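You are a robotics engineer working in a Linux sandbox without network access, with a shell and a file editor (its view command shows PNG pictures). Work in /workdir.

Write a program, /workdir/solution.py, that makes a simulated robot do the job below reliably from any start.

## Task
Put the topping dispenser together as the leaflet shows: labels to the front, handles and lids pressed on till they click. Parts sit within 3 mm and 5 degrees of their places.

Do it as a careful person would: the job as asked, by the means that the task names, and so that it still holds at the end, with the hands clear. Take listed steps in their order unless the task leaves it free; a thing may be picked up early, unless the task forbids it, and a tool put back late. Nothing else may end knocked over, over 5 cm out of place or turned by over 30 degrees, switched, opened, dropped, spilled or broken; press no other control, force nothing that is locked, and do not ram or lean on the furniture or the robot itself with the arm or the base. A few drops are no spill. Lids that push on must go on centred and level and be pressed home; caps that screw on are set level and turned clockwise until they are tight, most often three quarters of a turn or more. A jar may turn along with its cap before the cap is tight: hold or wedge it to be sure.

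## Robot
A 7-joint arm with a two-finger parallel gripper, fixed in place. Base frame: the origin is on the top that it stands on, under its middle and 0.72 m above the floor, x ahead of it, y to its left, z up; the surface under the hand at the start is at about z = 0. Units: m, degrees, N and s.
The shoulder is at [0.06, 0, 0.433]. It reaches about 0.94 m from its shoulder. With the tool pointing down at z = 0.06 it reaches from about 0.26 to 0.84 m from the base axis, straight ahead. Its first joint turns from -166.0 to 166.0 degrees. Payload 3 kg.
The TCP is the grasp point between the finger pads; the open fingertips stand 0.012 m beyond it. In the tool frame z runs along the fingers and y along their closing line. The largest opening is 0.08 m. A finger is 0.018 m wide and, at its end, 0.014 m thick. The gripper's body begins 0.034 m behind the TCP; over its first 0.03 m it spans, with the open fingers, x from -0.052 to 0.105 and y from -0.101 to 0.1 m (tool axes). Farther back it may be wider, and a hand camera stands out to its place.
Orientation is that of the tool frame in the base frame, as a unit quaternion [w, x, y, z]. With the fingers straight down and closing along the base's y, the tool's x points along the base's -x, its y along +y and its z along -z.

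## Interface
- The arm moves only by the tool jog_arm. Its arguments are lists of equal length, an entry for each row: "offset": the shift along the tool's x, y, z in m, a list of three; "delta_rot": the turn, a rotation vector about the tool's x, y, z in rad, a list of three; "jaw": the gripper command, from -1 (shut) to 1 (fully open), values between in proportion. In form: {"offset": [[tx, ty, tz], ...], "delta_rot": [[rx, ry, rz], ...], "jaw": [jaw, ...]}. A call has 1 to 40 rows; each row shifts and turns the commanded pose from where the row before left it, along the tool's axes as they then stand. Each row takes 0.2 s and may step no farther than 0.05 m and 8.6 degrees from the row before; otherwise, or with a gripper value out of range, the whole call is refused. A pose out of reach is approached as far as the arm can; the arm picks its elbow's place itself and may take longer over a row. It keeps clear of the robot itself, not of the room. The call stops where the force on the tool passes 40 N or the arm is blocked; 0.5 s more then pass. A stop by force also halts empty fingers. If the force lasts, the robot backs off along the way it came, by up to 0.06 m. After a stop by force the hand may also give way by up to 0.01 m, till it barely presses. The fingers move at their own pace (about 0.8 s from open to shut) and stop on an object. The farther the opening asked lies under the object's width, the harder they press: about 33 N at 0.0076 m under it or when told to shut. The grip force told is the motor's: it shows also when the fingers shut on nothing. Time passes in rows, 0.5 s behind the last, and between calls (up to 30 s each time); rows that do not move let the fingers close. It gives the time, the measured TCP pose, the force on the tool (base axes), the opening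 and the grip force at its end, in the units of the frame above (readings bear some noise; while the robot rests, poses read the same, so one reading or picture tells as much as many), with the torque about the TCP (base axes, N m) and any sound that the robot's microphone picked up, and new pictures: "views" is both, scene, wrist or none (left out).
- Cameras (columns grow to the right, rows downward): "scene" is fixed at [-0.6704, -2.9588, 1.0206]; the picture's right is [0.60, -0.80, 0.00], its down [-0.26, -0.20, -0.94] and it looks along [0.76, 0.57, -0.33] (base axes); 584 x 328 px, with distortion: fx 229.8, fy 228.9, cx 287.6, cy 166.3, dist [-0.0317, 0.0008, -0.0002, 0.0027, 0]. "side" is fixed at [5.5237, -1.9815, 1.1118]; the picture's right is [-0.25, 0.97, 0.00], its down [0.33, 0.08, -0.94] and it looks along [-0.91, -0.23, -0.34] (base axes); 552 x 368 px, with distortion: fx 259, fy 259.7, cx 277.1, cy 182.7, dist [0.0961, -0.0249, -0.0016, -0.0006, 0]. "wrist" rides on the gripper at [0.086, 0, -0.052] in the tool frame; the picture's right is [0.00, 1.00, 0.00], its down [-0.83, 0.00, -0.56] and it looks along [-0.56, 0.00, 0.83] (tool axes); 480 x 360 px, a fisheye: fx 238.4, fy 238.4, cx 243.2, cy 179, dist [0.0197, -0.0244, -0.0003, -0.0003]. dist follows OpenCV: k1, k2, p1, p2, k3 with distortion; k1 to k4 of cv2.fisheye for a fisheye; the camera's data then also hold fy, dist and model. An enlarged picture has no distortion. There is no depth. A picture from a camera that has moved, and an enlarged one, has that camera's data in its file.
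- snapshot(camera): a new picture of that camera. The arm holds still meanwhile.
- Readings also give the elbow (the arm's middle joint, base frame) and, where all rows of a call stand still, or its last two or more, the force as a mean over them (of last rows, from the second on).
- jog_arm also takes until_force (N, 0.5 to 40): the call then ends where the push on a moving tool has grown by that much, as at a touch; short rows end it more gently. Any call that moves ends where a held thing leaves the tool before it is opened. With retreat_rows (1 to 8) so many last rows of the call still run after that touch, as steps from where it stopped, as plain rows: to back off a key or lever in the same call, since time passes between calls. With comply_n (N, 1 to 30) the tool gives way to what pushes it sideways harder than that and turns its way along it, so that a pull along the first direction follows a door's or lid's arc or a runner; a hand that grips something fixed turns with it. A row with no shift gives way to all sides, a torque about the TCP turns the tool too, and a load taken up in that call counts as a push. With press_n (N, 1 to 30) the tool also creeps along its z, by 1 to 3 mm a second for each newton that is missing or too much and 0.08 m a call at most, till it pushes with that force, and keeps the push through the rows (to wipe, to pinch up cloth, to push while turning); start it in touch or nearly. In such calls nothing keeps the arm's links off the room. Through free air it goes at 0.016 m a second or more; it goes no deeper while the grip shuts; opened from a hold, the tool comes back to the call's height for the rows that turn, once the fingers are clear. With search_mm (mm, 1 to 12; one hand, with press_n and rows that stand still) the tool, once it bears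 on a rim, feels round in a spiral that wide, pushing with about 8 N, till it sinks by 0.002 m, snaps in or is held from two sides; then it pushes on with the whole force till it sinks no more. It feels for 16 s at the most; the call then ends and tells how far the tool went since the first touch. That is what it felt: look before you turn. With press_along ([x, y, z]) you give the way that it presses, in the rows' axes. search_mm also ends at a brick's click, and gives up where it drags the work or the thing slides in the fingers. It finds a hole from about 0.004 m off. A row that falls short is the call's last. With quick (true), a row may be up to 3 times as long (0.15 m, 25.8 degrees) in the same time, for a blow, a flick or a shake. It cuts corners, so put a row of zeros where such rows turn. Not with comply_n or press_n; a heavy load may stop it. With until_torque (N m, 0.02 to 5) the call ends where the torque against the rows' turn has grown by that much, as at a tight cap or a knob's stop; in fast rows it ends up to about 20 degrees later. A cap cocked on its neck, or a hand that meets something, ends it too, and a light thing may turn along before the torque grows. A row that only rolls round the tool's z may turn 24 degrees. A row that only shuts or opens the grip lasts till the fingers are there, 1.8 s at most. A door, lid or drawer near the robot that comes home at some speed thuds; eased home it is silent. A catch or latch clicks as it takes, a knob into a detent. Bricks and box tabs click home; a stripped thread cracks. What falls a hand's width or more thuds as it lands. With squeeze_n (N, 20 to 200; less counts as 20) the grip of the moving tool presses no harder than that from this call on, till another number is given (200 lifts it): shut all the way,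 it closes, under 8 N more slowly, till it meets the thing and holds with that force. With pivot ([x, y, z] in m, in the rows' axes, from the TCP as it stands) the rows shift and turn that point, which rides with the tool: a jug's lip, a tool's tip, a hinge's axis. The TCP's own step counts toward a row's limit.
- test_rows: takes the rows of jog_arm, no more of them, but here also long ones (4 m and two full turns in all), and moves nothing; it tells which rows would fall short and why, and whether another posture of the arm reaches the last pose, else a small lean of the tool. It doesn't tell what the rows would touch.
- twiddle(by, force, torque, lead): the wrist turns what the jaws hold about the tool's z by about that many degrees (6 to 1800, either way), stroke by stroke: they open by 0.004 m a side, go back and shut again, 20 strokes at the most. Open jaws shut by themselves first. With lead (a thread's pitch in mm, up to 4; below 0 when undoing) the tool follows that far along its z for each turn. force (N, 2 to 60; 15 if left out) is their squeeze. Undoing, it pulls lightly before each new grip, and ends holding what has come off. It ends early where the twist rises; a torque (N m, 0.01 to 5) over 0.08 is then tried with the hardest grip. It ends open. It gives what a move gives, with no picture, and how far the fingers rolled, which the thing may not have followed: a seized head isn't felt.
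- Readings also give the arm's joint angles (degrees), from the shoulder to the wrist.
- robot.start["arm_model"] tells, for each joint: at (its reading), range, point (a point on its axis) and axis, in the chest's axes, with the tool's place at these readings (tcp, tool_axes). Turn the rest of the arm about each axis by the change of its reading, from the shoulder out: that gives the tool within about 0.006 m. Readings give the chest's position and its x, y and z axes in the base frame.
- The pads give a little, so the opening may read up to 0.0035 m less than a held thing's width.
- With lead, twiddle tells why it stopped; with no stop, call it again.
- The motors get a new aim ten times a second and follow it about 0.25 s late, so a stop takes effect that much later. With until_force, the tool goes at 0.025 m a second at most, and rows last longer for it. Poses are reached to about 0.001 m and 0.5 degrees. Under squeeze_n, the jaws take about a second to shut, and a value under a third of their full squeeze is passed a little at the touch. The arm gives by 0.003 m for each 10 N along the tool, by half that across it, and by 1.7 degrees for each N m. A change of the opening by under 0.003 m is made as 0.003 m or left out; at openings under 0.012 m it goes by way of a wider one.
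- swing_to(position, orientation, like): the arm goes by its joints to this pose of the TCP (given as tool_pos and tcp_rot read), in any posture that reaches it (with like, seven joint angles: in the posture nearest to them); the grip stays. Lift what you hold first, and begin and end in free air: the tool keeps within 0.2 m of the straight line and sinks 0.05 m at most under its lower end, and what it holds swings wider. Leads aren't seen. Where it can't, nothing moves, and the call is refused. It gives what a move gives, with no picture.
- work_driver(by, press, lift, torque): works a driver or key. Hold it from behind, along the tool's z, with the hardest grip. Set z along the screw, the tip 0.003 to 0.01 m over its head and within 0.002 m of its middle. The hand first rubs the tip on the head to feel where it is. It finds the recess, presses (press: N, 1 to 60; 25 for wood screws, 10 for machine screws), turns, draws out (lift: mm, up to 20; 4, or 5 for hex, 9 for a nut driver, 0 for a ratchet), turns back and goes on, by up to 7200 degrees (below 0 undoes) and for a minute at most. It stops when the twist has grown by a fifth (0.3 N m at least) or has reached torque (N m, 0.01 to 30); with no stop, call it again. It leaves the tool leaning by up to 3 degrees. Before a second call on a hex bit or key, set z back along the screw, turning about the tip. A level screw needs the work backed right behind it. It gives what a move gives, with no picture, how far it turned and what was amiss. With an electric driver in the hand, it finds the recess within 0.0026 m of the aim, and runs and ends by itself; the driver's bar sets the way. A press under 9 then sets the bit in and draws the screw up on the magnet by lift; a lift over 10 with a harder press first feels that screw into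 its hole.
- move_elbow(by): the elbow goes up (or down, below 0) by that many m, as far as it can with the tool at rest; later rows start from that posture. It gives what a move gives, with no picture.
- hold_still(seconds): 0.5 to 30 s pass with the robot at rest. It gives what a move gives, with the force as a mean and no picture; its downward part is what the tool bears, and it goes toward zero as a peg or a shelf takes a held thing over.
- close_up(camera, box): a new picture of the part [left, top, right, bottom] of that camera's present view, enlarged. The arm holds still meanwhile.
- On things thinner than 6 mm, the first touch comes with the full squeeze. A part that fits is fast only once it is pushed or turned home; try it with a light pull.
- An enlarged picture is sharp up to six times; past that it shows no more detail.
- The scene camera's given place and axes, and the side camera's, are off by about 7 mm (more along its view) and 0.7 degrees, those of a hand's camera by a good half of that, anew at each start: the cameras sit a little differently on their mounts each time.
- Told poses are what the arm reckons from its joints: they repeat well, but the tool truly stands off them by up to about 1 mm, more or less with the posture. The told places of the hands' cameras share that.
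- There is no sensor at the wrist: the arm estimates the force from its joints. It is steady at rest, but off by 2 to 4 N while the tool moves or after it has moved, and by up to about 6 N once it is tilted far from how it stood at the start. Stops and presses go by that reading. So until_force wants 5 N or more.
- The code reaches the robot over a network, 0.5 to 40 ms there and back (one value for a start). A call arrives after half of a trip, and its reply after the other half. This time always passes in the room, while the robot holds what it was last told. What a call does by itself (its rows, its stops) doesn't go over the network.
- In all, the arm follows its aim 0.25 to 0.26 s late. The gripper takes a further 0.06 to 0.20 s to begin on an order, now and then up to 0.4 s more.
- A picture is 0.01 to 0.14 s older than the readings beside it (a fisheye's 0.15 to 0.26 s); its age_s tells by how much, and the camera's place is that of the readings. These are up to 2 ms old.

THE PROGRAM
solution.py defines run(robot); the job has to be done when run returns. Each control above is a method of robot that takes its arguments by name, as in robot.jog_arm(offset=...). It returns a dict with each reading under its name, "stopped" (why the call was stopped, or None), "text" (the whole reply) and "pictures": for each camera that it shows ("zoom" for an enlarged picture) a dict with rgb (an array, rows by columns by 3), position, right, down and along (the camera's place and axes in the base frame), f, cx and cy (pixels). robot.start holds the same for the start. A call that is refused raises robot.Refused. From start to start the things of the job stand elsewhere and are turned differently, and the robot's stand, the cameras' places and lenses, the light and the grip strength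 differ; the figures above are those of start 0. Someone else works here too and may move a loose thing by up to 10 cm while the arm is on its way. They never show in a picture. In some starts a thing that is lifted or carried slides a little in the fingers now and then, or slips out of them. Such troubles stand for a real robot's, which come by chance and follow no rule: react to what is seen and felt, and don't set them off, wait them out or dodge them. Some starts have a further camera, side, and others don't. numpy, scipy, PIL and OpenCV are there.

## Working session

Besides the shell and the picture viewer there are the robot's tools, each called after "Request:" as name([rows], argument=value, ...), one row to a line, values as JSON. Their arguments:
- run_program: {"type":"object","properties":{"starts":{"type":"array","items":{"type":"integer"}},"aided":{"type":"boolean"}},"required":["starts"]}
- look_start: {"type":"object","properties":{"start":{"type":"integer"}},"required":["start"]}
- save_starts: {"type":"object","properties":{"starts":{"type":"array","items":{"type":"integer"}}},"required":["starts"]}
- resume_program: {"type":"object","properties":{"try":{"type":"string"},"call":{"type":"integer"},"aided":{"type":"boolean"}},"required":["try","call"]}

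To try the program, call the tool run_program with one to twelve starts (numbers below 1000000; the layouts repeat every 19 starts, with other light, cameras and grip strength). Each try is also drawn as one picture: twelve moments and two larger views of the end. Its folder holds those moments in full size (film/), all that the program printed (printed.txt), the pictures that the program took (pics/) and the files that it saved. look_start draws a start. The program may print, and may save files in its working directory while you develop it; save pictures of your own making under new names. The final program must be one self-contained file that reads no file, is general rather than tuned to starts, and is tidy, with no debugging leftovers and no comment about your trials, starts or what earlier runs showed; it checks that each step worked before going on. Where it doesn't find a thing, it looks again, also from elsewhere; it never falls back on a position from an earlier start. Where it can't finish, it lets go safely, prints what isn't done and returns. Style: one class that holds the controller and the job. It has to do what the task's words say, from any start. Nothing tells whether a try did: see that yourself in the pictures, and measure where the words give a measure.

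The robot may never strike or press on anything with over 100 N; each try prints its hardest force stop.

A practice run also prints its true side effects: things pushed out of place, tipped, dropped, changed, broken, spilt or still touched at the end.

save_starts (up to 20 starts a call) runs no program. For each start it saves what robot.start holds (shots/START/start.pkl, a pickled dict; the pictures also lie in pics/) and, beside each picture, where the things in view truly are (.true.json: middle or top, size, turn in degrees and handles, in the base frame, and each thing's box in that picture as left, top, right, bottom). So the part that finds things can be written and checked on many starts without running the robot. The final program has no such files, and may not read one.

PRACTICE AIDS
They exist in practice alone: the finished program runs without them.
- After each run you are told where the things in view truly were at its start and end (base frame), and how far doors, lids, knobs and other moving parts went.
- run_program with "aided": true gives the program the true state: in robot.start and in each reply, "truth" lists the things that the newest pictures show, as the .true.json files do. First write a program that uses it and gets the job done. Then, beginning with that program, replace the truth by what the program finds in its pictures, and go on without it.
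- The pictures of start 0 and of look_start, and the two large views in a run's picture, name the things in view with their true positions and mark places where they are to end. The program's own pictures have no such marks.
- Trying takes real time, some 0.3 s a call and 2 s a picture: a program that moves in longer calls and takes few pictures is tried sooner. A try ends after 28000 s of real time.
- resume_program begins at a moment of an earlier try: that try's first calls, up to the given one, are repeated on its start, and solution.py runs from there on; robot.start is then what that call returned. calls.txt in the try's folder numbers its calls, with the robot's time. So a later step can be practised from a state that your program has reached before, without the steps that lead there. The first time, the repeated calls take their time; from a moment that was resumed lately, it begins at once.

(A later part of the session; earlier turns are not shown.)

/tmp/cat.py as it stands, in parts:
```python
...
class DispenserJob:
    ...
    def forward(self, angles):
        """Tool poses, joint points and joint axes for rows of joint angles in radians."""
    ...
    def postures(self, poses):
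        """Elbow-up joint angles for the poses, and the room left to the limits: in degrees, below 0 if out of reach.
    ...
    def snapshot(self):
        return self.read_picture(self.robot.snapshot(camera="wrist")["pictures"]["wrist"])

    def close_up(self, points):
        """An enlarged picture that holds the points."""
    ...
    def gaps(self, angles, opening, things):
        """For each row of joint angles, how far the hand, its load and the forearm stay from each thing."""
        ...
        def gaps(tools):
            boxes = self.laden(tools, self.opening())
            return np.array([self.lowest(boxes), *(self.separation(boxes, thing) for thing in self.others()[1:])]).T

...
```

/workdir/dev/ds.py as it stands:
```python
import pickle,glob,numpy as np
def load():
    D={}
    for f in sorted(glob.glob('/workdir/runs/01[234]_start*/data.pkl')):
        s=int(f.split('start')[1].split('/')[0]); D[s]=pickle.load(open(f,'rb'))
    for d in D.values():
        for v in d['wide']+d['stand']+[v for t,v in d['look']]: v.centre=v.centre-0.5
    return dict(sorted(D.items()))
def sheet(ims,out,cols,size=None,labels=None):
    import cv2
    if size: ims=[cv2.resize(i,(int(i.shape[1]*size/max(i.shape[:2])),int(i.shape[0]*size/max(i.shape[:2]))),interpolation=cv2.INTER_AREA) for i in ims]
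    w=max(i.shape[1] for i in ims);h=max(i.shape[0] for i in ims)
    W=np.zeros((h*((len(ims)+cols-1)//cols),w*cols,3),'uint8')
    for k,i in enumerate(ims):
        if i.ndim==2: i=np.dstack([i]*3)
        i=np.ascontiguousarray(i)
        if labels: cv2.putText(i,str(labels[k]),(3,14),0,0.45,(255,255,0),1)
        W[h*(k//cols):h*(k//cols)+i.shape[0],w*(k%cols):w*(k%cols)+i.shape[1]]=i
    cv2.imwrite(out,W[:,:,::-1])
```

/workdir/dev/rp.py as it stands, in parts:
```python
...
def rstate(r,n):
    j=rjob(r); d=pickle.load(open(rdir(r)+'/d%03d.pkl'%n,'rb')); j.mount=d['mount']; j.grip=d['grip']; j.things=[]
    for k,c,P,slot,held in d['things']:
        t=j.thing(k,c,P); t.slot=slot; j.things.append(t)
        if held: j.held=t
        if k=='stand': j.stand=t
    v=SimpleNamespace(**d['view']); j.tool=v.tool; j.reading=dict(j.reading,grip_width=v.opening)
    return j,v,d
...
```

```bash
cd /workdir; cat src/c_geom.py
```

```text
    # ------------------------------------------------------------------ poses

    @staticmethod
    def shift(x=0.0, y=0.0, z=0.0):
        pose = np.eye(4)
        pose[:3, 3] = x, y, z
        return pose

    @staticmethod
    def turn(axis, degrees):
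        pose = np.eye(4)
        pose[:3, :3] = Rotation.from_euler(axis, degrees, degrees=True).as_matrix()
        return pose

    @staticmethod
    def screw(step):
        """The pose given by a shift and a rotation vector."""
        pose = np.eye(4)
        pose[:3, :3] = Rotation.from_rotvec(step[3:]).as_matrix()
        pose[:3, 3] = step[:3]
        return pose

    @staticmethod
    def between(a, b):
        """The shift and rotation vector that lead from a to b, in the axes of a."""
        step = np.linalg.solve(a, b)
        return np.r_[step[:3, 3], Rotation.from_matrix(step[:3, :3]).as_rotvec()]

    @classmethod
    def gap(cls, a, b):
        """Distance and angle between two poses."""
        step = cls.between(a, b)
        return np.linalg.norm(step[:3]), np.degrees(np.linalg.norm(step[3:]))

    @staticmethod
    def apply(pose, points):
        return points @ pose[:3, :3].T + pose[:3, 3]

    def tool_pose(self, place, yaw, tilt=0.0):
        """Fingers down, the camera looking toward yaw; a positive tilt lifts the camera's side."""
        return self.shift(*place) @ self.turn("z", yaw) @ self.DOWN @ self.turn("y", tilt)

    def to_polar(self, pose):
        """Radius, bearing and height about the first joint, the wrist's twist and its lean."""
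        x, y = pose[:2, 3] - self.shoulder[:2]
        bearing = np.degrees(np.arctan2(y, x))
        upright = Rotation.from_matrix((pose @ self.DOWN)[:3, :3])
        quat = upright.as_quat()
        yaw = np.degrees(2 * np.arctan2(quat[2], quat[3]))
        lean = (Rotation.from_euler("z", -yaw, degrees=True) * upright).as_rotvec(degrees=True)
        twist = (yaw - bearing + 135) % 360 - 135
        return np.array([np.hypot(x, y), bearing, pose[2, 3], twist, lean[0], lean[1]])

    def from_polar(self, polar):
        radius, bearing, height, twist, lean_x, lean_y = polar
        lean = self.screw(np.radians([0, 0, 0, lean_x, lean_y, 0]))
        return (self.shift(*self.shoulder[:2], height) @ self.turn("z", bearing)
                @ self.shift(radius) @ self.turn("z", twist) @ lean @ self.DOWN)

    # ------------------------------------------------------------- kinematics

    def forward(self, angles):
        """Tool poses, joint points and joint axes for rows of joint angles in radians."""
        frame = np.tile(np.eye(4), (len(angles), 1, 1))
        points, axes = [], []
        for point, axis, change in zip(self.joint_points, self.joint_axes,
                                       (angles - self.joint_zero).T):
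            points.append(frame[:, :3, :3] @ point + frame[:, :3, 3])
            axes.append(frame[:, :3, :3] @ axis)
            joint = np.tile(np.eye(4), (len(angles), 1, 1))
            joint[:, :3, :3] = Rotation.from_rotvec(change[:, None] * axis).as_matrix()
            joint[:, :3, 3] = point - joint[:, :3, :3] @ point
            frame = frame @ joint
        return frame @ self.tool_zero, np.stack(points, 1), np.stack(axes, 1)

    def solve(self, poses, angles, high, easing=0):
        """Joint angles for the poses from a first guess, no higher than the limits, and whether they
        reach them. In the first rounds, as many as easing tells, the elbow is brought up."""
        low, damping, rounds = self.joint_range[:, 0], (4e-4 if easing else 4e-5), (easing + 10 if easing else 40)
        for index in range(rounds):
            angles = np.clip(angles, low, high)
            tool, points, axes = self.forward(angles)
            turn = poses[:, :3, :3] @ tool[:, :3, :3].transpose(0, 2, 1)
            error = np.c_[poses[:, :3, 3] - tool[:, :3, 3], 0.3 * Rotation.from_matrix(turn).as_rotvec()]
            jacobian = np.concatenate([np.cross(axes, tool[:, None, :3, 3] - points), 0.3 * axes], 2)
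            jacobian[np.where(np.einsum("nij,nj->ni", jacobian, error) > 0, angles >= high, angles <= low)] = 0
            inverse = jacobian @ np.linalg.inv(jacobian.transpose(0, 2, 1) @ jacobian + damping * np.eye(6))
            ease = -0.3 * angles * [0, 0, 1, 0, 1, 0, 0] * (index < easing)
            step = np.einsum("nij,nj->ni", inverse, error - np.einsum("nij,ni->nj", jacobian, ease)) + ease
            angles = angles + step * 0.25 / np.abs(step).max(1, keepdims=True).clip(0.25)
        return np.clip(angles, low, high), np.linalg.norm(error, axis=1) < MM

    def postures(self, poses):
        """Elbow-up joint angles for the poses, and the room left to the limits: in degrees, below 0 if out of reach.

        Close to the robot the elbow has to swing out to a side, which does as much as bending it a little more.
        """
        def room_of(rows, reached, bend):
            gaps = np.minimum(rows - low, high - rows) * [1, 1, 1, 1, 1, 1, 0.5]
            gaps[:, 3] = np.minimum(2 * (farther[3] - bend), bend - np.radians(35))
            gaps[:, 4] = np.radians(108) - np.abs(rows[:, 4])
            return np.where(reached & (rows[:, 1] > np.radians(-65)), np.degrees(gaps.min(1)), -1.0)

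        poses = np.array(poses)
        polar = np.array([self.to_polar(pose) for pose in poses])
        guess = np.radians(np.tile([0.0, 15, 0, 125, 0, 40, 0], (len(poses), 1)))
        guess[:, 0], guess[:, 6] = np.radians([polar[:, 1], -polar[:, 3]])
        low, high = self.joint_range.T
        farther = high + np.radians([0, 0, 0, 6.5, 0, 0, 0])
        upright, reached = self.solve(poses, guess, farther, 25)
        bent = np.flatnonzero(reached & (upright[:, 3] > high[3]))
        angles, room = upright.copy(), room_of(upright, reached, upright[:, 3])
        room[bent] = -1
        for side in (1, -1) if len(bent) else ():
            nudge = side * np.array([-0.1, 0, 0.1, 0, 0.05, 0, 0])
            swung, reached = self.solve(poses[bent], upright[bent] + nudge, high)
            more = room_of(swung, reached, upright[bent, 3])
            better = more > room[bent]
            angles[bent[better]], room[bent[better]] = swung[better], more[better]
        return angles.clip(low, high), room

    def nearby(self, poses):
        """Joint angles for the poses that follow on from the present ones, a step nearer to elbow-up,
        and whether they reach them."""
        change = self.postures(poses)[0] - self.angles
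        change *= 0.45 / np.abs(change).max(1, keepdims=True).clip(0.45)
        return self.solve(np.array(poses), self.angles + change, self.joint_range[:, 1])

    # ----------------------------------------------------------------- motion

    def note(self, reply):
        """Takes in the readings of a reply."""
        w, x, y, z = reply["tcp_rot"]
        self.reading = reply
        self.tool = self.shift(*reply["tool_pos"])
        self.tool[:3, :3] = Rotation.from_quat([x, y, z, w]).as_matrix()
        self.angles = np.radians(reply["joint angles"])
        self.force = np.array(reply.get("mean force", reply["wrist_force"]))
        self.heard += str(reply.get("heard", ""))
        if "heard" in reply["text"] or reply["stopped"]: self.log("  *", reply.get("heard"), str(reply["stopped"])[:90], self.force)  #D

    def rows(self, path):
        """The rows that lead from the first of the poses through the others."""
        steps = np.array([self.between(a, b) for a, b in zip(path, path[1:])])
        return {"offset": steps[:, :3].tolist(), "delta_rot": steps[:, 3:].tolist(), "jaw": [self.jaw] * len(steps)}

    def jog(self, path, rest=0, **options):
        """Runs through the poses and then rests for some rows. False if the arm was stopped or fell short."""
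        path = [self.tool, *path]
        path += path[-1:] * rest
        for first in range(0, len(path) - 1, 40):
            batch = path[first:first + 41]
            self.note(self.robot.jog_arm(**self.rows(batch), **options))
            if self.reading["stopped"] or self.gap(self.tool, batch[-1])[0] > 0.02:
                if not self.reading["stopped"]: self.log("SHORT", self.gap(self.tool, batch[-1]), self.to_polar(self.tool), self.reading["text"][:200])  #D
                return False
        return True

    def move(self, path, rest=0):
        """Like jog, but a stop is an error."""
        arrived = self.jog(path, rest)
        if self.reading["stopped"]:
            raise RuntimeError("the arm was stopped")
        return arrived

    def line(self, start, goal, step=0.02):
        distance, angle = self.gap(start, goal)
        count = int(max(distance / step, angle / 6)) + 1
        whole = self.between(start, goal)
        return [start @ self.screw(whole * (index + 1) / count) for index in range(count)]

    def settle(self, goal, within=0.3 * MM):
        """Steps to the goal until the readings agree with it."""
        for _ in range(4):
            distance, angle = self.gap(self.tool, goal)
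            if distance < within and angle < 0.15 + within * 200:
                return True
            self.move(self.line(self.tool, goal), rest=3)
        return self.gap(self.tool, goal)[0] < within + MM

    def set_jaw(self, opening):
        """Opens or shuts the fingers to an opening in metres."""
        self.jaw = float(np.clip(opening / 0.04 - 1, -1, 1))
        self.jog([], rest=4)

    # --------------------------------------------------------------- pictures

    def read_picture(self, picture):
        pose = self.shift(*picture["position"])
        axes = np.column_stack([picture["right"], picture["down"], picture["along"]])
        pose[:3, :3] = Rotation.from_matrix(axes).as_matrix()
        return SimpleNamespace(rgb=picture["rgb"], told=pose, f=picture["f"],
                               centre=np.array([picture["cx"], picture["cy"]]) - 0.5,
                               dist=picture["dist"] if picture.get("model") == "fisheye" else None,
                               tool=self.tool.copy(), opening=self.reading["grip_width"])

    def snapshot(self):
        return self.read_picture(self.robot.snapshot(camera="wrist")["pictures"]["wrist"])

    def close_up(self, points):
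        """An enlarged picture that holds the points."""
        wide = SimpleNamespace(**{**vars(self.wide), "told": self.tool @ self.LENS})
        pixels = self.project(wide, points)
        size = np.array(self.wide.rgb.shape[1::-1])
        low, high = np.clip(pixels.min(0), 0, size), np.clip(pixels.max(0), 0, size)
        half = np.clip((high - low) / 2, 38, 150)
        middle = np.clip((low + high) / 2, half, size - half)
        box = [int(value) for value in (*(middle - half), *(middle + half))]
        return self.coarser(self.read_picture(self.robot.close_up(camera="wrist", box=box)["pictures"]["zoom"]), points)

    def coarser(self, view, points):
        """The view with no more pixels for each millimetre than the shapes are true to."""
        factor = 4.0 / MM * np.linalg.norm(points.mean(0) - self.eye(view)) / view.f
        if factor < 0.95:
            view.rgb = cv2.resize(view.rgb, None, fx=factor, fy=factor, interpolation=cv2.INTER_AREA)
            view.f, view.centre = view.f * factor, (view.centre + 0.5) * factor - 0.5
        return view

    def project(self, view, points):
        camera = view.told @ self.mount
        local = (points - camera[:3, 3]) @ camera[:3, :3]
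        if view.dist is None:
            return view.centre + view.f * local[..., :2] / np.maximum(local[..., 2:], 1e-3)
        radius = np.linalg.norm(local[..., :2], axis=-1, keepdims=True) + 1e-9
        angle = np.minimum(np.arctan2(radius, local[..., 2:]), 1.4)
        bent = angle * np.polyval([*view.dist[::-1], 1], angle ** 2)
        return view.centre + view.f * bent * local[..., :2] / radius
```

```bash
cd /workdir; cat dev/dbg.py; cat dev/rp.py | head -50; ls runs/036_start64 | head -20; ls runs/036_start64/film; sed -n 1,14p runs/036_start64/log.txt | cut -c1-250
```

```text
import time as _time, pickle as _pickle
_KIND={'dispenser stand':'stand','chute':'chute','paddle wheel':'wheel','green hopper':'hopper','orange hopper':'hopper','dispenser handle':'handle','hopper lid':'lid','leaflet':'leaflet'}
_T0=_time.time(); _LOG=open('log.txt','w'); _N=[0]; _W=[0]; _TR=[[]]
def _fmt(x):
    if isinstance(x,(float,np.floating)): return '%.3g'%x if abs(x)<1 else '%.2f'%x
    if isinstance(x,np.ndarray): return '['+' '.join(_fmt(float(round(v,3))) for v in x.ravel())+']'
    if isinstance(x,(list,tuple)): return '('+' '.join(_fmt(v) for v in x)+')'
    if isinstance(x,dict): return '{'+' '.join('%s:%s'%(k,_fmt(v)) for k,v in x.items())+'}'
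    return str(x)
def _log(self,*a):
    _LOG.write('%4.0f %4.0f '%(_time.time()-_T0,self.reading.get('clock',0))+' '.join(_fmt(x) for x in a)+'\n'); _LOG.flush()
def _delta(self,a,b,axes=None):
    R=np.eye(3) if axes is None else axes[:3,:3]
    return np.r_[(b[:3,3]-a[:3,3])@R*1000,Rotation.from_matrix(b[:3,:3]@a[:3,:3].T).as_rotvec(degrees=True)@R].round(1)
def _truth(self,thing,pose=None,rel=False):
    pose=thing.pose if pose is None else pose
    c=self.apply(pose,self.shapes[thing.kind].middle)
    ts=[t for t in _TR[0] if _KIND.get(t['name'])==thing.kind]
    if not ts: return 'T-'
    t=min(ts,key=lambda t:np.linalg.norm(t['centre']-c)); yaw=np.degrees(np.arctan2(pose[1,0],pose[0,0]))
    per={'chute':180,'lid':90,'handle':180}.get(thing.kind,360)
    out='T'+_fmt(((c-t['centre'])*1000).round(1))+' y%.1f t%s'%((yaw-t['yaw']+per/2)%per-per/2,t['tilt'])
    st=[u for u in _TR[0] if u['name']=='dispenser stand']
    if rel and st: out+=' rel'+_fmt(((np.array(t['centre'])-[*st[0]['centre'][:2],0])@self.turn('z',st[0]['yaw'])[:3,:3]*1000).round(1))+' %d'%((t['yaw']-st[0]['yaw']+180)%360-180)
    return out
def _show(self,name,v,items):
    _N[0]+=1; sc=1.5
    im=cv2.resize((255*(v.rgb/255.)**0.6).astype('uint8'),None,fx=sc,fy=sc,interpolation=cv2.INTER_CUBIC)
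    for kind,pose in items:
        shape=self.shapes[kind]
        idx,n,w=self.edges(v,shape,pose,[*[(self.shapes[k],p) for k,p in items if p is not pose],*self.hand(v)])
        if not len(idx): continue
        p=self.project(v,self.apply(pose,shape.points[idx])); m,c=self.find_edges(v,p,n,2)
        for q,mm,cc in zip(p,m,c):
            col=(0,255,0) if abs(mm)<0.8 and cc>0.3 else (255,255,0) if abs(mm)<1.5 and cc>0.3 else (255,0,255)
            cv2.circle(im,tuple(int(round(x*8)) for x in (q+0.5)*sc-0.5),10,col,-1,cv2.LINE_AA,3)
    cv2.imwrite('d%03d_%s_%s.jpg'%(_N[0],name,items[0][0]),im[::-1,::-1,::-1])
    keep={k:x for k,x in vars(v).items() if k not in('tones','hand')}
    _pickle.dump(dict(view=keep,items=items,mount=self.mount,grip=self.grip,things=[(t.kind,t.colour,t.pose,t.slot,t is self.held) for t in self.things],truth=_TR[0]),open('d%03d.pkl'%_N[0],'wb'))
    self.log('   pic',_N[0])
class _Spy:
    def __init__(s,r): s.r=r; s.start=r.start; s.Refused=r.Refused; _pickle.dump(r.start,open('start.pkl','wb'))
    def __getattr__(s,n):
        f=getattr(s.r,n)
        def call(**k):
            out=f(**k)
            if out.get('truth'): _TR[0]=out['truth']
            for cam,p in (out.get('pictures') or {}).items():
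                if cam=='wrist':
                    _W[0]+=1; _pickle.dump(dict(pic={k:v for k,v in p.items() if k!='rgb'},jpg=cv2.imencode('.png',p['rgb'])[1],truth=_TR[0],reading={k:v for k,v in out.items() if k not in('pictures','truth')}),open('w%03d.pkl'%_W[0],'wb'))
                    _LOG.write('%4.0f %4.0f    pic wide %d\n'%(_time.time()-_T0,out.get('clock',0),_W[0]))
            return out
        return call
DispenserJob.log=_log; DispenserJob.delta=_delta; DispenserJob.truth=_truth; DispenserJob.show=_show
def run(robot):
    try: DispenserJob(_Spy(robot)).run()
    except Exception:
        import traceback; traceback.print_exc(); _LOG.write(traceback.format_exc()); _LOG.flush()
from off import *
import json,pickle
def rdir(r): return glob.glob('/workdir/runs/%s_start%s'%tuple(r.split('_')))[0]
def rjob(r): return Job(SimpleNamespace(start=pickle.load(open(rdir(r)+'/start.pkl','rb'))))
def rviews(j,r,cam='wrist'):
    out=[]
    for f in sorted(glob.glob(rdir(r)+'/pics/*_%s.json'%cam)):
        p=json.load(open(f)); p['rgb']=cv2.imread(f[:-4]+'png')[:,:,::-1].copy()
        v=j.read_picture(p); v.tool=v.told@np.linalg.inv(j.LENS); v.opening=0.08; v.name=f.split('/')[-1]; out.append(v)
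    return out
def rstate(r,n):
    j=rjob(r); d=pickle.load(open(rdir(r)+'/d%03d.pkl'%n,'rb')); j.mount=d['mount']; j.grip=d['grip']; j.things=[]
    for k,c,P,slot,held in d['things']:
        t=j.thing(k,c,P); t.slot=slot; j.things.append(t)
        if held: j.held=t
        if k=='stand': j.stand=t
    v=SimpleNamespace(**d['view']); j.tool=v.tool; j.reading=dict(j.reading,grip_width=v.opening)
    return j,v,d
def rwide(j,r,n):
    d=pickle.load(open(rdir(r)+'/w%03d.pkl'%n,'rb')); p=dict(d['pic'],rgb=cv2.imdecode(d['jpg'],1))
    v=j.read_picture(p); v.tool=v.told@np.linalg.inv(j.LENS); v.opening=d['reading'].get('grip_width',0.014); v.truth=d['truth']; return v
def tdist(j,kind,pose,truth):
    c=j.apply(pose,j.shapes[kind].middle); ts=[t for t in truth if KIND.get(t['name'])==kind]
    if not ts: return 'T-'
    t=min(ts,key=lambda t:np.linalg.norm(t['centre']-c)); ax=pose[:3,1 if kind in('wheel','handle') else 2]
    return 'T%s t%s/%.0f'%(((c-t['centre'])*1000).round(),t['tilt'],np.degrees(np.arccos(ax[2])))
calls.txt
d001.pkl
d001_study_hopper.jpg
d002.pkl
d002_study_hopper.jpg
d003.pkl
d003_study_wheel.jpg
d004.pkl
d004_study_wheel.jpg
d005.pkl
d005_study_chute.jpg
d006.pkl
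d006_study_chute.jpg
d007.pkl
d007_study_lid.jpg
d008.pkl
d008_study_lid.jpg
d009.pkl
d009_study_handle.jpg
d010.pkl
00_0s.png
01_33s.png
02_63s.png
03_91s.png
04_122s.png
05_156s.png
06_197s.png
07_246s.png
08_318s.png
09_410s.png
10_507s.png
11_627s.png
   3    0    pic wide 1
   6    0    pic wide 2
  10    0    pic wide 3
  13    0    pic wide 4
  16    0    pic wide 5
  19    0    pic wide 6
  25   16 stand (([0.268 0.256] 0.63) ([0.02 0.371] 0.421) ([-0.112 -0.613] 0.247))
  35   16 leaflet (([0.044 0.519] 0.648) ([0.339 -0.229] 0.421) ([0.208 -0.227] 0.411) ([-0.16 -0.54] 0.558))
  35   16 leaflet 0.648 T-
  35   16 leaflet 0.558 T-
  35   16 leaflet 0.421 T-
  57   41 calibrate 4 0.851 [2.17 3.02 5.16 7.49 -0.905 0.514]
  57   41 calibrate 0.802 [0.609 1.56 4.88 2.36 4.65 -6.44] T[1.00 -0.2 -0.4] y0.1 t0
  58   41 strips 90.38
```

```bash
cd /workdir/dev; export OMP_NUM_THREADS=1; python3 build.py dev >/dev/null; cat > t70.py <<'E'
from rp import *
j,v,d=rstate('036_64',32)
np.set_printoptions(precision=3,suppress=True)
a=np.radians([[52.9,45.9,-27.7,146.8,0.1,-4.4,-76.7]])
P,pts,ax=j.forward(a); print(P[0]); print(pts[0])
for t,g in zip(j.things,j.gaps(a,0.03,j.things)[0]): print(t.kind,t.slot,t.pose[:3,3],round(g,3))
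A,room=j.postures(P); print(np.degrees(A),room, j.gaps(A,0.03,j.things)); print(j.forward(A)[1][0])
print(j.stand.pose)
E
python3 t70.py; grep -n "" ../runs/036_start64/calls.txt | awk -F: '$0~/ 4[23][0-9]\./' | cut -c1-200 | head -20; cat build.py
```

```text
[[ 0.3   -0.948  0.11   0.444]
 [-0.89  -0.319 -0.325  0.077]
 [ 0.343 -0.    -0.939  0.029]
 [ 0.     0.     0.     1.   ]]
[[0.06  0.    0.433]
 [0.06  0.    0.433]
 [0.197 0.181 0.653]
 [0.258 0.198 0.601]
 [0.346 0.099 0.231]
 [0.346 0.099 0.231]
 [0.433 0.11  0.123]]
robot None [0.06 0.   0.  ] 0.081
stand None [0.265 0.259 0.   ] 0.042
leaflet None [0.043 0.519 0.   ] 0.083
hopper None [0.239 0.535 0.001] 0.296
hopper None [ 0.372 -0.025  0.   ] 0.031
wheel None [0.455 0.042 0.018] 0.008
chute 0 [0.278 0.307 0.077] 0.085
lid None [0.446 0.591 0.002] 0.348
lid None [ 0.473 -0.059  0.   ] 0.08
handle None [0.386 0.17  0.011] 0.032
handle None [0.491 0.326 0.011] 0.114
chute 1 [0.258 0.209 0.077] 0.018
[[ 53.111  45.985 -27.197 146.778   3.485  -4.39  -79.454]] [27.61] [[0.081 0.041 0.128 0.291 0.031 0.008 0.084 0.348 0.08  0.032 0.114 0.013]]
[[0.06  0.    0.433]
 [0.06  0.    0.433]
 [0.196 0.182 0.653]
 [0.257 0.2   0.6  ]
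 [0.344 0.103 0.229]
 [0.344 0.103 0.229]
 [0.433 0.11  0.123]]
[[-0.201  0.98   0.     0.265]
 [-0.98  -0.201  0.     0.259]
 [ 0.     0.     1.     0.   ]
 [ 0.     0.     0.     1.   ]]
231:231 420.7 s jog_arm
232:232 421.6 s jog_arm
233:233 423.6 s jog_arm
234:234 426.0 s swing_to
235:235 427.5 s swing_to
236:236 428.4 s jog_arm
237:237 428.4 s close_up
238:238 432.4 s jog_arm
239:239 434.1 s jog_arm
240:240 435.8 s jog_arm
241:241 436.7 s jog_arm
242:242 438.6 s swing_to
import sys,glob,re
src=''.join(open(f).read() for f in sorted(glob.glob('/workdir/src/*.py')))
if len(sys.argv)>1:
    src+=''.join('\n\n'+open('/workdir/dev/'+a+'.py').read() for a in sys.argv[1:])
else:
    src=''.join(l for l in src.splitlines(True) if not l.rstrip().endswith('#D'))
open('/workdir/solution.py','w').write(src); compile(src,'solution.py','exec'); print(len(src.splitlines()),'lines')Traceback (most recent call last):
  File "/workdir/dev/build.py", line 4, in <module>
    src+=''.join('\n\n'+open('/workdir/dev/'+a+'.py').read() for a in sys.argv[1:])
         ~~~~~~~^^^^^^^^^^^^^^^^^^^^^^^^^^^^^^^^^^^^^^^^^^^^^^^^^^^^^^^^^^^^^^^^^^^
  File "/workdir/dev/build.py", line 4, in <genexpr>
    src+=''.join('\n\n'+open('/workdir/dev/'+a+'.py').read() for a in sys.argv[1:])
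                        ~~~~^^^^^^^^^^^^^^^^^^^^^^^^^
FileNotFoundError: [Errno 2] No such file or directory: '/workdir/dev/dev.py'
```

```bash
cd /workdir; grep -n "" runs/036_start67/calls.txt | awk '$2>955 && $2<990' | cut -c1-100; n=$(grep -n "was blocked" runs/036_start67/log.txt | head -1 | cut -d: -f1); sed -n $((n+1)),$((n+14))p runs/036_start67/log.txt | cut -c1-200; grep "joint angles" -B3 -A3 runs/036_start64/log.txt | head -30| cut -c1-200; cat dev/off.py | head -20
```

```text
521:521 955.8 s jog_arm
522:522 957.1 s jog_arm
523:523 958.4 s jog_arm
524:524 958.4 s close_up
525:525 960.4 s jog_arm
526:526 962.3 s jog_arm
527:527 965.5 s jog_arm
528:528 968.4 s jog_arm
529:529 971.3 s jog_arm
530:530 973.0 s jog_arm
531:531 974.9 s jog_arm
532:532 975.8 s jog_arm
533:533 975.8 s close_up
534:534 980.0 s jog_arm
535:535 980.9 s jog_arm
536:536 980.9 s close_up
537:537 983.5 s jog_arm
538:538 985.2 s jog_arm
539:539 987.0 s jog_arm
540:540 987.9 s jog_arm
541:541 989.1 s swing_to
1107  971 ERROR lid 0 the arm was stopped
1114  976 grip lid 0.744 [0.3 -0.5 -1.60 0 0.4 0] 0.805 [0.8 -0.8 -1.80 0.8 1.00 0.2] T[0.1 -0.3 0.2] y-0.1 t1
1114  976 untipped 0.805 0.755 [-0.3 0.2 -0.2 -0.2 -1.00 -0.1]
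1114  976 creep (8 [13.00 9.00])
1124  981 grip lid 0.847 [0.3 0.1 0 0 0.9 -0.1] 0.847 [0.3 0.1 0 0 0.9 -0.1] T[-0.3 -0.4 0.2] y-0.0 t1
1124  981 untipped 0.847 0.798 [-0.5 0.1 0.2 0.3 -0.9 0.1]
1124  981    pic 81
1131  984   * None stopped in row 2: the arm was blocked (forearm on something outside); the commanded pose i [-0.6 -0.5 0.5]
1131  984 ERROR lid 0 the arm was stopped
1139  988 HANGING lid 0.0168 2
1153    0    pic wide 16
1156    0    pic wide 17
1160    0    pic wide 18
1178 1022 study lid 0.828
wrist_torque: [0.42, 0.01, 0.16]
grip_width: 0.0299
gripper_force: 0.1
joint angles: [52.9, 45.9, -27.7, 146.8, 0.1, -4.4, -76.7]
elbow: [0.2578, 0.1981, 0.5999]
joints allow a turn abo
 518  432 ERROR wheel 1 the hand can't get down to the wheel
--
wrist_torque: [0.35, -0.12, 0.26]
grip_width: 0.0299
gripper_force: 0.1
joint angles: [52.6, 45.7, -27.2, 146.7, 2.0, -4.5, -78.3]
elbow: [0.2592, 0.197, 0.6011]
joints allow a turn about
 541  455 ERROR wheel 1 the hand can't get down to the wheel
import sys,glob,numpy as np,cv2,time
sys.path.insert(0,'/workdir/dev')
from ds import load,sheet
from types import SimpleNamespace
def source():
    return ''.join(open(f).read() for f in sorted(glob.glob('/workdir/src/*.py')))
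NS={}
exec(compile(source(),'/tmp/cat.py','exec'),NS); open('/tmp/cat.py','w').write(source())
Job=NS['DispenserJob']; MM=0.001
Job.log=lambda self,*a:None
def job(d):
    return Job(SimpleNamespace(start=d['start']))
KIND={'dispenser stand':'stand','chute':'chute','paddle wheel':'wheel','green hopper':'hopper','orange hopper':'hopper','dispenser handle':'handle','hopper lid':'lid','leaflet':'leaflet'}
def tpose(j,t):
    k=KIND[t['name']]
    return j.shift(t['centre'][0],t['centre'][1],0.018 if k=='wheel' else 0)@j.turn('z',t['yaw'])
def draw(j,v,items,scale=2,screens=(),gamma=0.7):
    im=cv2.resize((255*(v.rgb/255.)**gamma).astype('uint8'),None,fx=scale,fy=scale,interpolation=cv2.INTER_CUBIC)
    for shape,pose in items:
        idx,n,w=j.edges(v,shape,pose,[*screens,*j.hand(v)])
```

```bash
cd /workdir; cat > solution.py <<'E'
def run(robot):
    s=robot.start
    print(s['joint angles'], s['tool_pos'], s['tcp_rot'])
    r=robot.hold_still(seconds=0.5)
    print(r['text'][:600])
E
sed -n 236,240p runs/036_start64/calls.txt
```

```text
236 428.4 s jog_arm
237 428.4 s close_up
238 432.4 s jog_arm
239 434.1 s jog_arm
240 435.8 s jog_arm
```

Request:
resume_program(try="036_start64", call=238, aided=true)

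```text
start 64: the program ran to its end; ended at 432 s after 1 calls; force stops 0; side effects: topper wheel1 on the floor; picture: runs/037_start64/film.png
truly, at the start (base frame, m): dispenser stand middle [0.264, 0.259, 0.053], turned -102.0 degrees; chute middle [0.46, 0.236, 0.042], turned -174.0 degrees; paddle wheel middle [0.455, 0.043, 0.018], turned -162.0 degrees; green hopper middle [0.239, 0.535, 0.048], turned 69.0 degrees; chute middle [0.354, 0.442, 0.042], turned 162.0 degrees; paddle wheel middle [0.495, 0.489, 0.018], turned -161.0 degrees; orange hopper middle [0.34, 0.018, 0.048], turned -152.0 degrees; dispenser handle middle [0.385, 0.17, 0.01], turned 97.0 degrees; hopper lid middle [0.472, -0.058, 0.013], turned 70.0 degrees; dispenser handle middle [0.49, 0.326, 0.01], turned 95.0 degrees; hopper lid middle [0.446, 0.591, 0.013], turned 95.0 degrees
truly, at the end (base frame, m): dispenser stand middle [0.264, 0.259, 0.053], turned -102.0 degrees; chute middle [0.257, 0.21, 0.119], turned -102.0 degrees; paddle wheel middle [0.455, 0.043, 0.018], turned -162.0 degrees; green hopper middle [0.239, 0.535, 0.048], turned 69.0 degrees; chute middle [0.278, 0.308, 0.119], turned -101.0 degrees; orange hopper middle [0.371, -0.024, 0.048], turned -90.0 degrees; dispenser handle middle [0.381, 0.171, 0.01], turned 99.0 degrees; hopper lid middle [0.472, -0.058, 0.013], turned 70.0 degrees
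truly, parts that move: breakfast box left inner wall turns from 90 (shut) to 0 (open) degrees: 0 at the start, 0 to 0 on the way, 0 at the end; breakfast box left wall top turns from 90 (shut) to 0 (open) degrees: 0 at the start, 0 to 0 on the way, 0 at the end; breakfast box left front ear turns from 90 (shut) to 0 (open) degrees: -0 at the start, -0 to -0 on the way, -0 at the end; breakfast box left outer wall turns from 90 (shut) to 0 (open) degrees: -0 at the start, -0 to -0 on the way, -0 at the end
[52.7, 45.8, -27.3, 146.6, 1.5, -4.0, -78.1] [0.4442, 0.0776, 0.0293] [0.102, 0.8, -0.574, 0.14]
clock: 432.0
tool_pos: [0.4441, 0.0774, 0.0295]
tcp_rot: [0.102, 0.8, -0.574, 0.14]
wrist_force: [1.2, -2.5, 0.7]
mean force: [1.14, -2.46, 0.81]
wrist_torque: [0.23, -0.06, 0.1]
grip_width: 0.0299
gripper_force: 0.0
joint angles: [52.7, 45.8, -27.3, 146.6, 1.5, -4.0, -78.1]
elbow: [0.258, 0.198, 0.6009]
chest position: [-0.0001, -0.0, 0.4331]
chest axes: [[1.0, 0.0, 0.0], [0.0, 1.0, 0.0], [0.0, 0.0, 1.0]]
stops so far: 1
```

View /workdir/runs/037_start64/film.png

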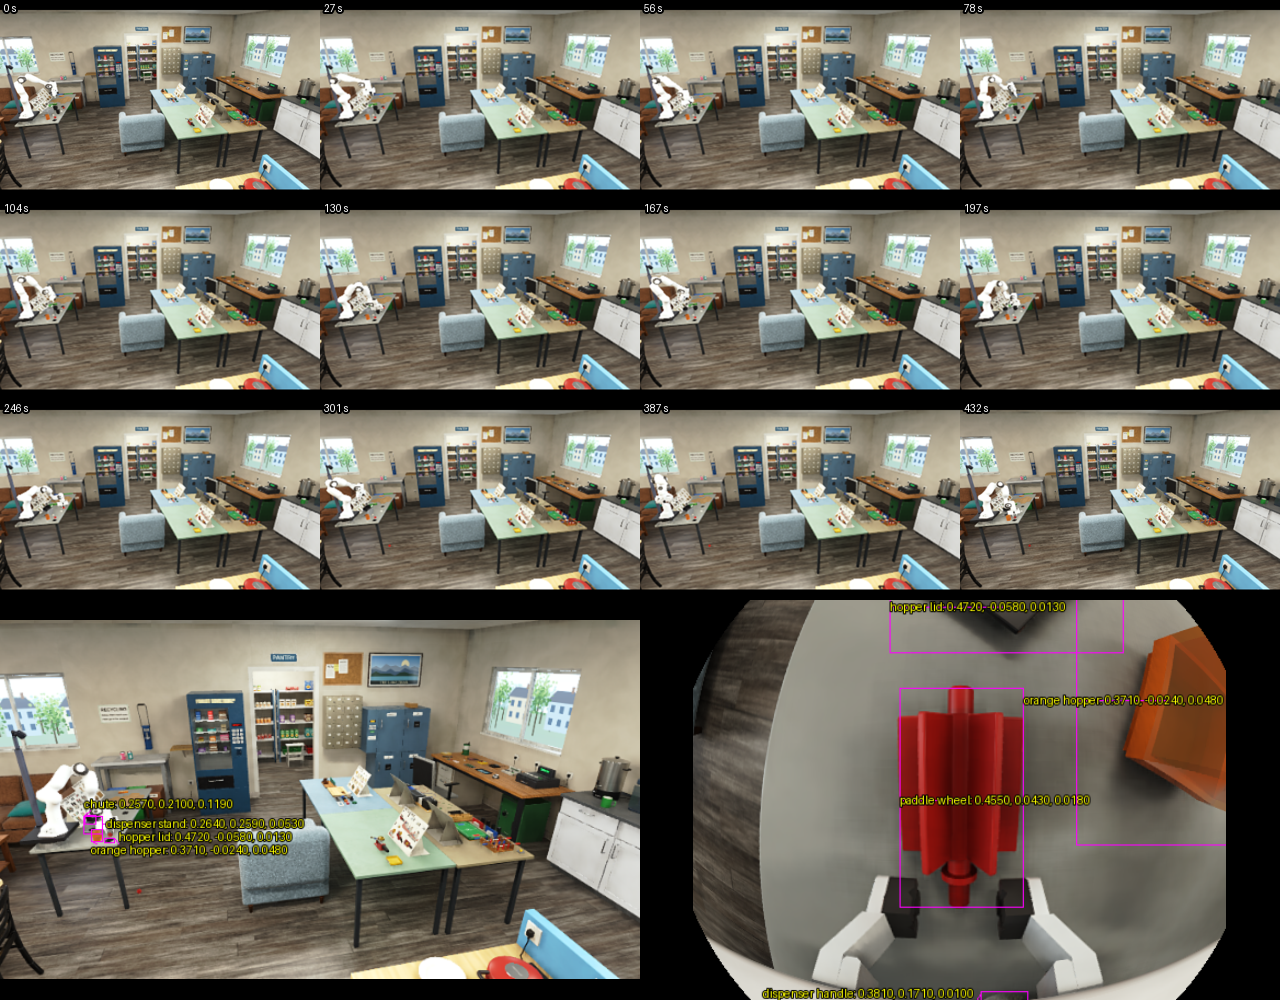

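```bash
cd /workdir; cat > solution.py <<'E'
import cv2, numpy as np
def run(robot):
    for cam in ('scene','side'):
        try:
            p=robot.snapshot(camera=cam)['pictures'][cam]
        except Exception as e:
            print(cam,e); continue
        d=np.array([0.3,0.15,0.2])-p['position']
        u=p['cx']+p['f']*(d@p['right'])/(d@p['along']); v=p['cy']+p['f']*(d@p['down'])/(d@p['along'])
        if cam=='scene': u+=8
        z=robot.close_up(camera=cam,box=[int(u-30),int(v-30),int(u+30),int(v+30)])['pictures']['zoom']
        print(cam,p['position'],u,v,z['rgb'].shape)
        cv2.imwrite('z_%s.png'%cam,cv2.resize(z['rgb'][:,:,::-1],(800,800),interpolation=cv2.INTER_CUBIC))
E
```

```text
(no output)
```

Request:
resume_program(try="036_start64", call=238, aided=true)

```text
start 64: the program ran to its end; ended at 431 s after 4 calls; force stops 0; side effects: topper wheel1 on the floor; picture: runs/038_start64/film.png
truly, at the start (base frame, m): dispenser stand middle [0.264, 0.259, 0.053], turned -102.0 degrees; chute middle [0.46, 0.236, 0.042], turned -174.0 degrees; paddle wheel middle [0.455, 0.043, 0.018], turned -162.0 degrees; green hopper middle [0.239, 0.535, 0.048], turned 69.0 degrees; chute middle [0.354, 0.442, 0.042], turned 162.0 degrees; paddle wheel middle [0.495, 0.489, 0.018], turned -161.0 degrees; orange hopper middle [0.34, 0.018, 0.048], turned -152.0 degrees; dispenser handle middle [0.385, 0.17, 0.01], turned 97.0 degrees; hopper lid middle [0.472, -0.058, 0.013], turned 70.0 degrees; dispenser handle middle [0.49, 0.326, 0.01], turned 95.0 degrees; hopper lid middle [0.446, 0.591, 0.013], turned 95.0 degrees
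truly, at the end (base frame, m): dispenser stand middle [0.264, 0.259, 0.053], turned -102.0 degrees; chute middle [0.257, 0.21, 0.119], turned -102.0 degrees; paddle wheel middle [0.455, 0.043, 0.018], turned -162.0 degrees; green hopper middle [0.239, 0.535, 0.048], turned 69.0 degrees; chute middle [0.278, 0.308, 0.119], turned -101.0 degrees; orange hopper middle [0.371, -0.024, 0.048], turned -90.0 degrees; dispenser handle middle [0.381, 0.171, 0.01], turned 99.0 degrees; hopper lid middle [0.472, -0.058, 0.013], turned 70.0 degrees; dispenser handle middle [0.49, 0.326, 0.01], turned 95.0 degrees; hopper lid middle [0.446, 0.591, 0.013], turned 95.0 degrees
scene [ 1.6585 -3.2064  1.4625] 88.54334756977215 175.25159309265052 (327, 584, 3)
side [4.7964 2.5746 1.0011] 441.581885608417 159.4840952353298 (372, 552, 3)
```

```bash
cd /workdir/runs/038_start64; python3 -c "
import cv2,numpy as np
a=[cv2.resize(cv2.imread('z_%s.png'%c),(int(800*1.6),int(800*0.95))) for c in('scene','side')]
a=[x[:,240:1040] for x in a]
cv2.imwrite('/tmp/a.png',np.hstack(a))"
```

```text
(no output)
```

View /tmp/a.png

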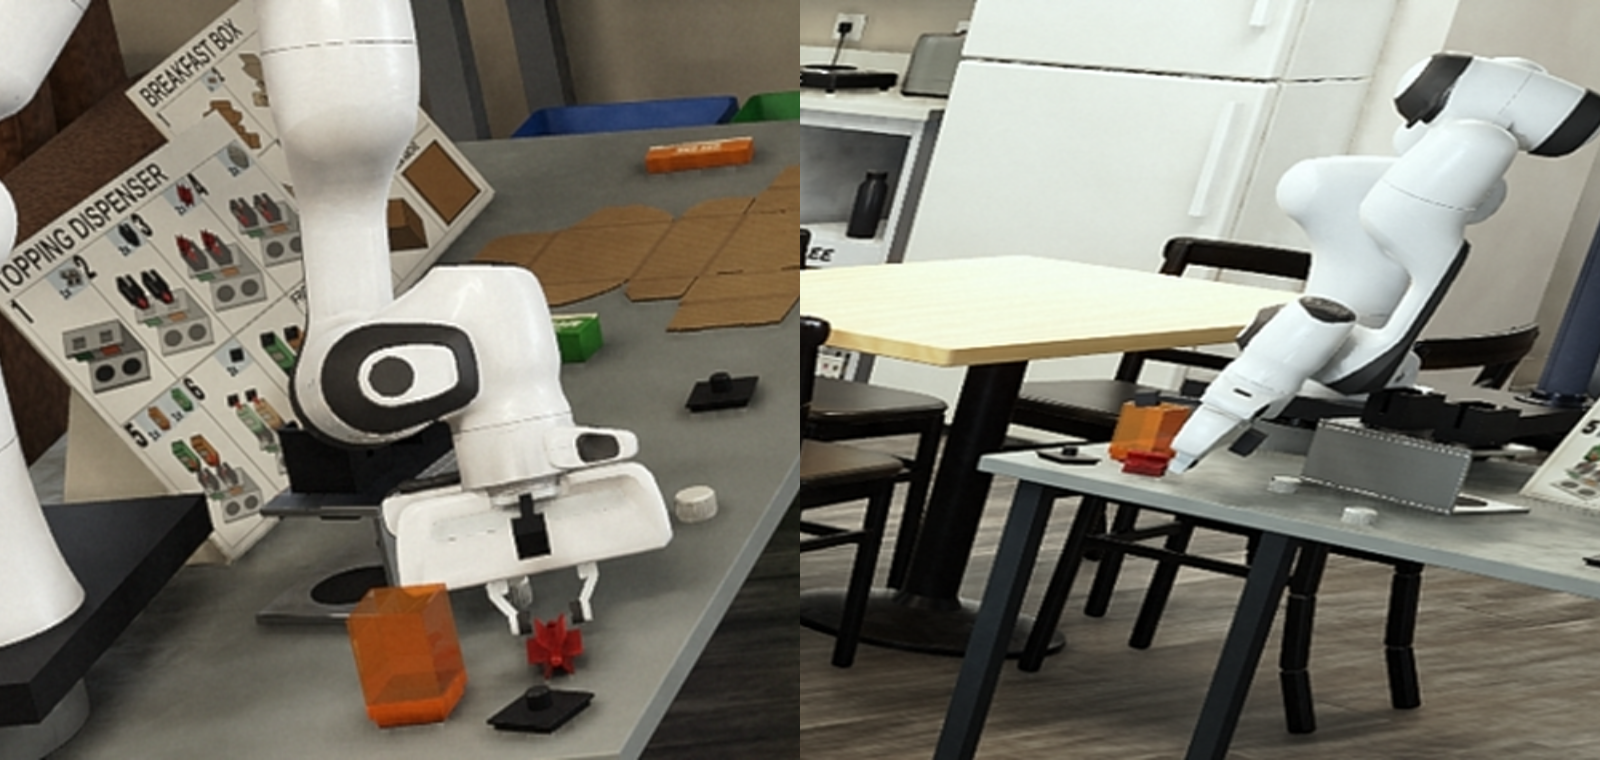

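```bash
cd /workdir; cat src/d_shapes.py | sed -n 85,120p; grep -n "def hand_boxes" -A22 src/*.py | cut -d- -f3- | head -40; cat dev/t41.py
```

```text
    def blocked(self, shape, pose, points, eye):
        """Which of the points the shape hides from the eye."""
        back = np.linalg.inv(pose)
        points, eye = self.apply(back, points), self.apply(back, eye)
        hidden = np.zeros(len(points), bool)
        for face in shape.faces:
            near = points @ face[:, :3].T + face[:, 3] + 0.05 * MM
            far = face[:, :3] @ eye + face[:, 3] + 0.05 * MM
            share = near / np.where(near == far, 1e-12, near - far)
            enter = np.where(near > 0, np.where(far > 0, 2, share), 0).max(1)
            hidden |= enter < np.where(far > 0, share, 1).min(1, where=near <= 0, initial=1)
        return hidden

    @staticmethod
    def hand_boxes(opening):
        """The hand as boxes (x, y and z limits in mm, tool frame); the first six are its fingers."""
        gap = opening / MM / 2
        fingers = [((-half, half), sorted((side * gap, side * (gap + thick))), zs) for side in (-1, 1)
                   for half, thick, zs in ((9.5, 15, (-4.5, 12)), (10.5, 22, (-14, -4.5)), (11, 27, (-34, -14)))]
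        return np.array(fingers + [
            ((-22, 22), (-101, 101), (-60, -34)), ((-32, 32), (-101, 101), (-110, -55)),
            ((-52, -28), (-25, 25), (-85, -40)), ((-48, 48), (-48, 48), (-260, -110)),
            ((30, 90), (-15, 15), (-110, -60)), ((68, 105), (-22, 22), (-75, -34))], float)

    def hand(self, view):
        """The fingers and the hand's body as a screen in the view."""
        if not hasattr(view, "hand"):
            gap = view.opening / MM / 2
            outlines = ([(0, 11.5), (15, 11.5), (0, -5), (15, -5)], [(8, -4.5), (17.5, -4.5), (16.5, -22), (26.5, -21)],
                        [(10.5, -21), (26.5, -21), (8.5, -34), (26.5, -34)])
            solids = [np.array([[x, side * (gap + y), z] for x in (-9.5, 9.5) for y, z in outline])
                      for side in (-1, 1) for outline in outlines]
            solids += [self.block(*box) for box in self.hand_boxes(0)[6:8]]
            view.hand = [(self.make_shape(solids, 100), view.tool)]
        return view.hand
src/d_shapes.py:100:    def hand_boxes(opening):
        """The hand as boxes (x, y and z limits in mm, tool frame); the first six are its fingers."""
        gap = opening / MM / 2
        fingers = [((-half, half), sorted((side * gap, side * (gap + thick))), zs) for side in (-1, 1)
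                   for half, thick, zs in ((9.5, 15, (-4.5, 12)), (10.5, 22, (-14, -4.5)), (11, 27, (-34, -14)))]
        return np.array(fingers + [
            ((-22, 22), (-101, 101), (-60, -34)), ((-32, 32), (-101, 101), (-110, -55)),
            ((-52, -28), (-25, 25), (-85, -40)), ((-48, 48), (-48, 48), (-260, -110)),
            ((30, 90), (-15, 15), (-110, -60)), ((68, 105), (-22, 22), (-75, -34))], float)

    def hand(self, view):
        """The fingers and the hand's body as a screen in the view."""
        if not hasattr(view, "hand"):
            gap = view.opening / MM / 2
            outlines = ([(0, 11.5), (15, 11.5), (0, -5), (15, -5)], [(8, -4.5), (17.5, -4.5), (16.5, -22), (26.5, -21)],
                        [(10.5, -21), (26.5, -21), (8.5, -34), (26.5, -34)])
            solids = [np.array([[x, side * (gap + y), z] for x in (-9.5, 9.5) for y, z in outline])
                      for side in (-1, 1) for outline in outlines]
            solids += [self.block(*box) for box in self.hand_boxes(0)[6:8]]
            view.hand = [(self.make_shape(solids, 100), view.tool)]
        return view.hand
from t10 import *
import os
def fake(j):
    j.n=[0,0.]
    def swing(q):
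        j.n[0]+=1; j.n[1]+=0.8+np.degrees(np.abs(q-j.angles).max())/42; j.angles=q; j.tool=j.forward(q[None])[0][0]; return True
    def jog(path,rest=0,**k):
        for p in path:
            q,ok=j.solve(p[None],j.angles[None],j.joint_range[:,1]); j.angles=q[0]; j.tool=j.forward(q)[0][0]
            if not ok[0]: return False
        return True
    j.swing=swing; j.jog=jog; j.reading=dict(j.reading,stopped=None)
    def op(w): j.jaw=w/0.04-1; j.reading['grip_width']=w
    j.set_jaw=op
if __name__=='__main__':
 for s in ([int(a) for a in sys.argv[1:]] or D):
    j=world(s); j.things=[t for t in j.things if t.pose[2,3]>-0.5]; out=[]; t0=time.time(); tc=[]; fake(j)
    if os.environ.get('V'): j.log=lambda *a:print('   ',k,*a) if k==os.environ['V'] else 0
    j.table+=[j.middle(t)[:2] for t in j.loose()]+list(j.apply(j.stand.pose,j.shapes['stand'].corners)[:,:2])
    for k in j.PARTS:
        order=sorted((0,1),key=lambda sl:j.to_polar(j.stand.pose@j.shift(0.1*sl-0.05)@j.DOWN)[0])
        for slot in order:
            for n in range(6):
                keep=list(j.things)
                p=j.plan(k,slot)
                if p is None or p.grasp is None:
                    j.things=keep; out.append('FAIL '+k); part=j.loose(k)[0]; part.pose=j.goal(k,slot); part.slot=slot; break
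                j.log('PLAN',p.slot,p.cost,j.to_polar(p.tool))
                T=p.part.pose@np.linalg.inv(p.grasp.grip); j.set_jaw(p.grasp.opening); j.n=[0,0]
                t1=time.time(); ok=j.fly(j.shift(z=0.08)@T); tc.append(time.time()-t1); c='f%d'%j.n[0] if ok else 'NOFLY'
                if not ok: j.swing(j.postures([j.shift(z=0.08)@T])[0][0])
                if not j.jog(j.line(j.tool,T,0.005)): c+=' DOWN!'
                j.held,j.grip,j.width=p.part,p.grasp.grip,p.grasp.width
                j.jog([j.shift(z=0.02)@T]); j.n=[0,0]
                goal=j.shift(z=0.03)@p.tool if p.slot is None else j.before(p.tool,p.standoff)
                if os.environ.get('V')==k and os.environ.get('P'):
                    w=j.low_way(goal) or [goal]; a,rm=j.postures(w)
                    for u in range(0,len(w),4): print(j.to_polar(w[u]),np.degrees(a[u]).round(),rm[u].round())
                if j.creep(goal): c+=' h%d'%j.n[0] if j.n[0] else ''
                else: c+=' FLOWN' if j.fly(goal) else ' STUCK'
                if not j.jog(j.line(j.tool,p.tool,0.005)): c+=' IN!'
                j.held=None; j.set_jaw(j.width+0.01)
                if p.cost>60: c+=' c%.0f'%p.cost
                if p.slot is None: p.part.pose=j.rested(p.part.kind,p.tool@p.grasp.grip); p.part.new=False
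                else: p.part.pose=j.goal(k,slot); p.part.slot=slot
                j.rise(0.06)
                if j.tool[2,3]-p.tool[2,3]<0.055: c+=' r%.0f'%((j.tool[2,3]-p.tool[2,3])*1000)
                if p.slot is None: out.append('mv-%s %s'%(p.part.kind[:2],c))
                else: out.append('%s %s'%(k[:2].upper(),c)); break
            else:
                out.append('LOOP '+k); part=j.loose(k)[0]; part.pose=j.goal(k,slot); part.slot=slot
    print(s,'|'.join(out),'%.0fs %.1f'%(time.time()-t0,max(tc)),flush=True)
```

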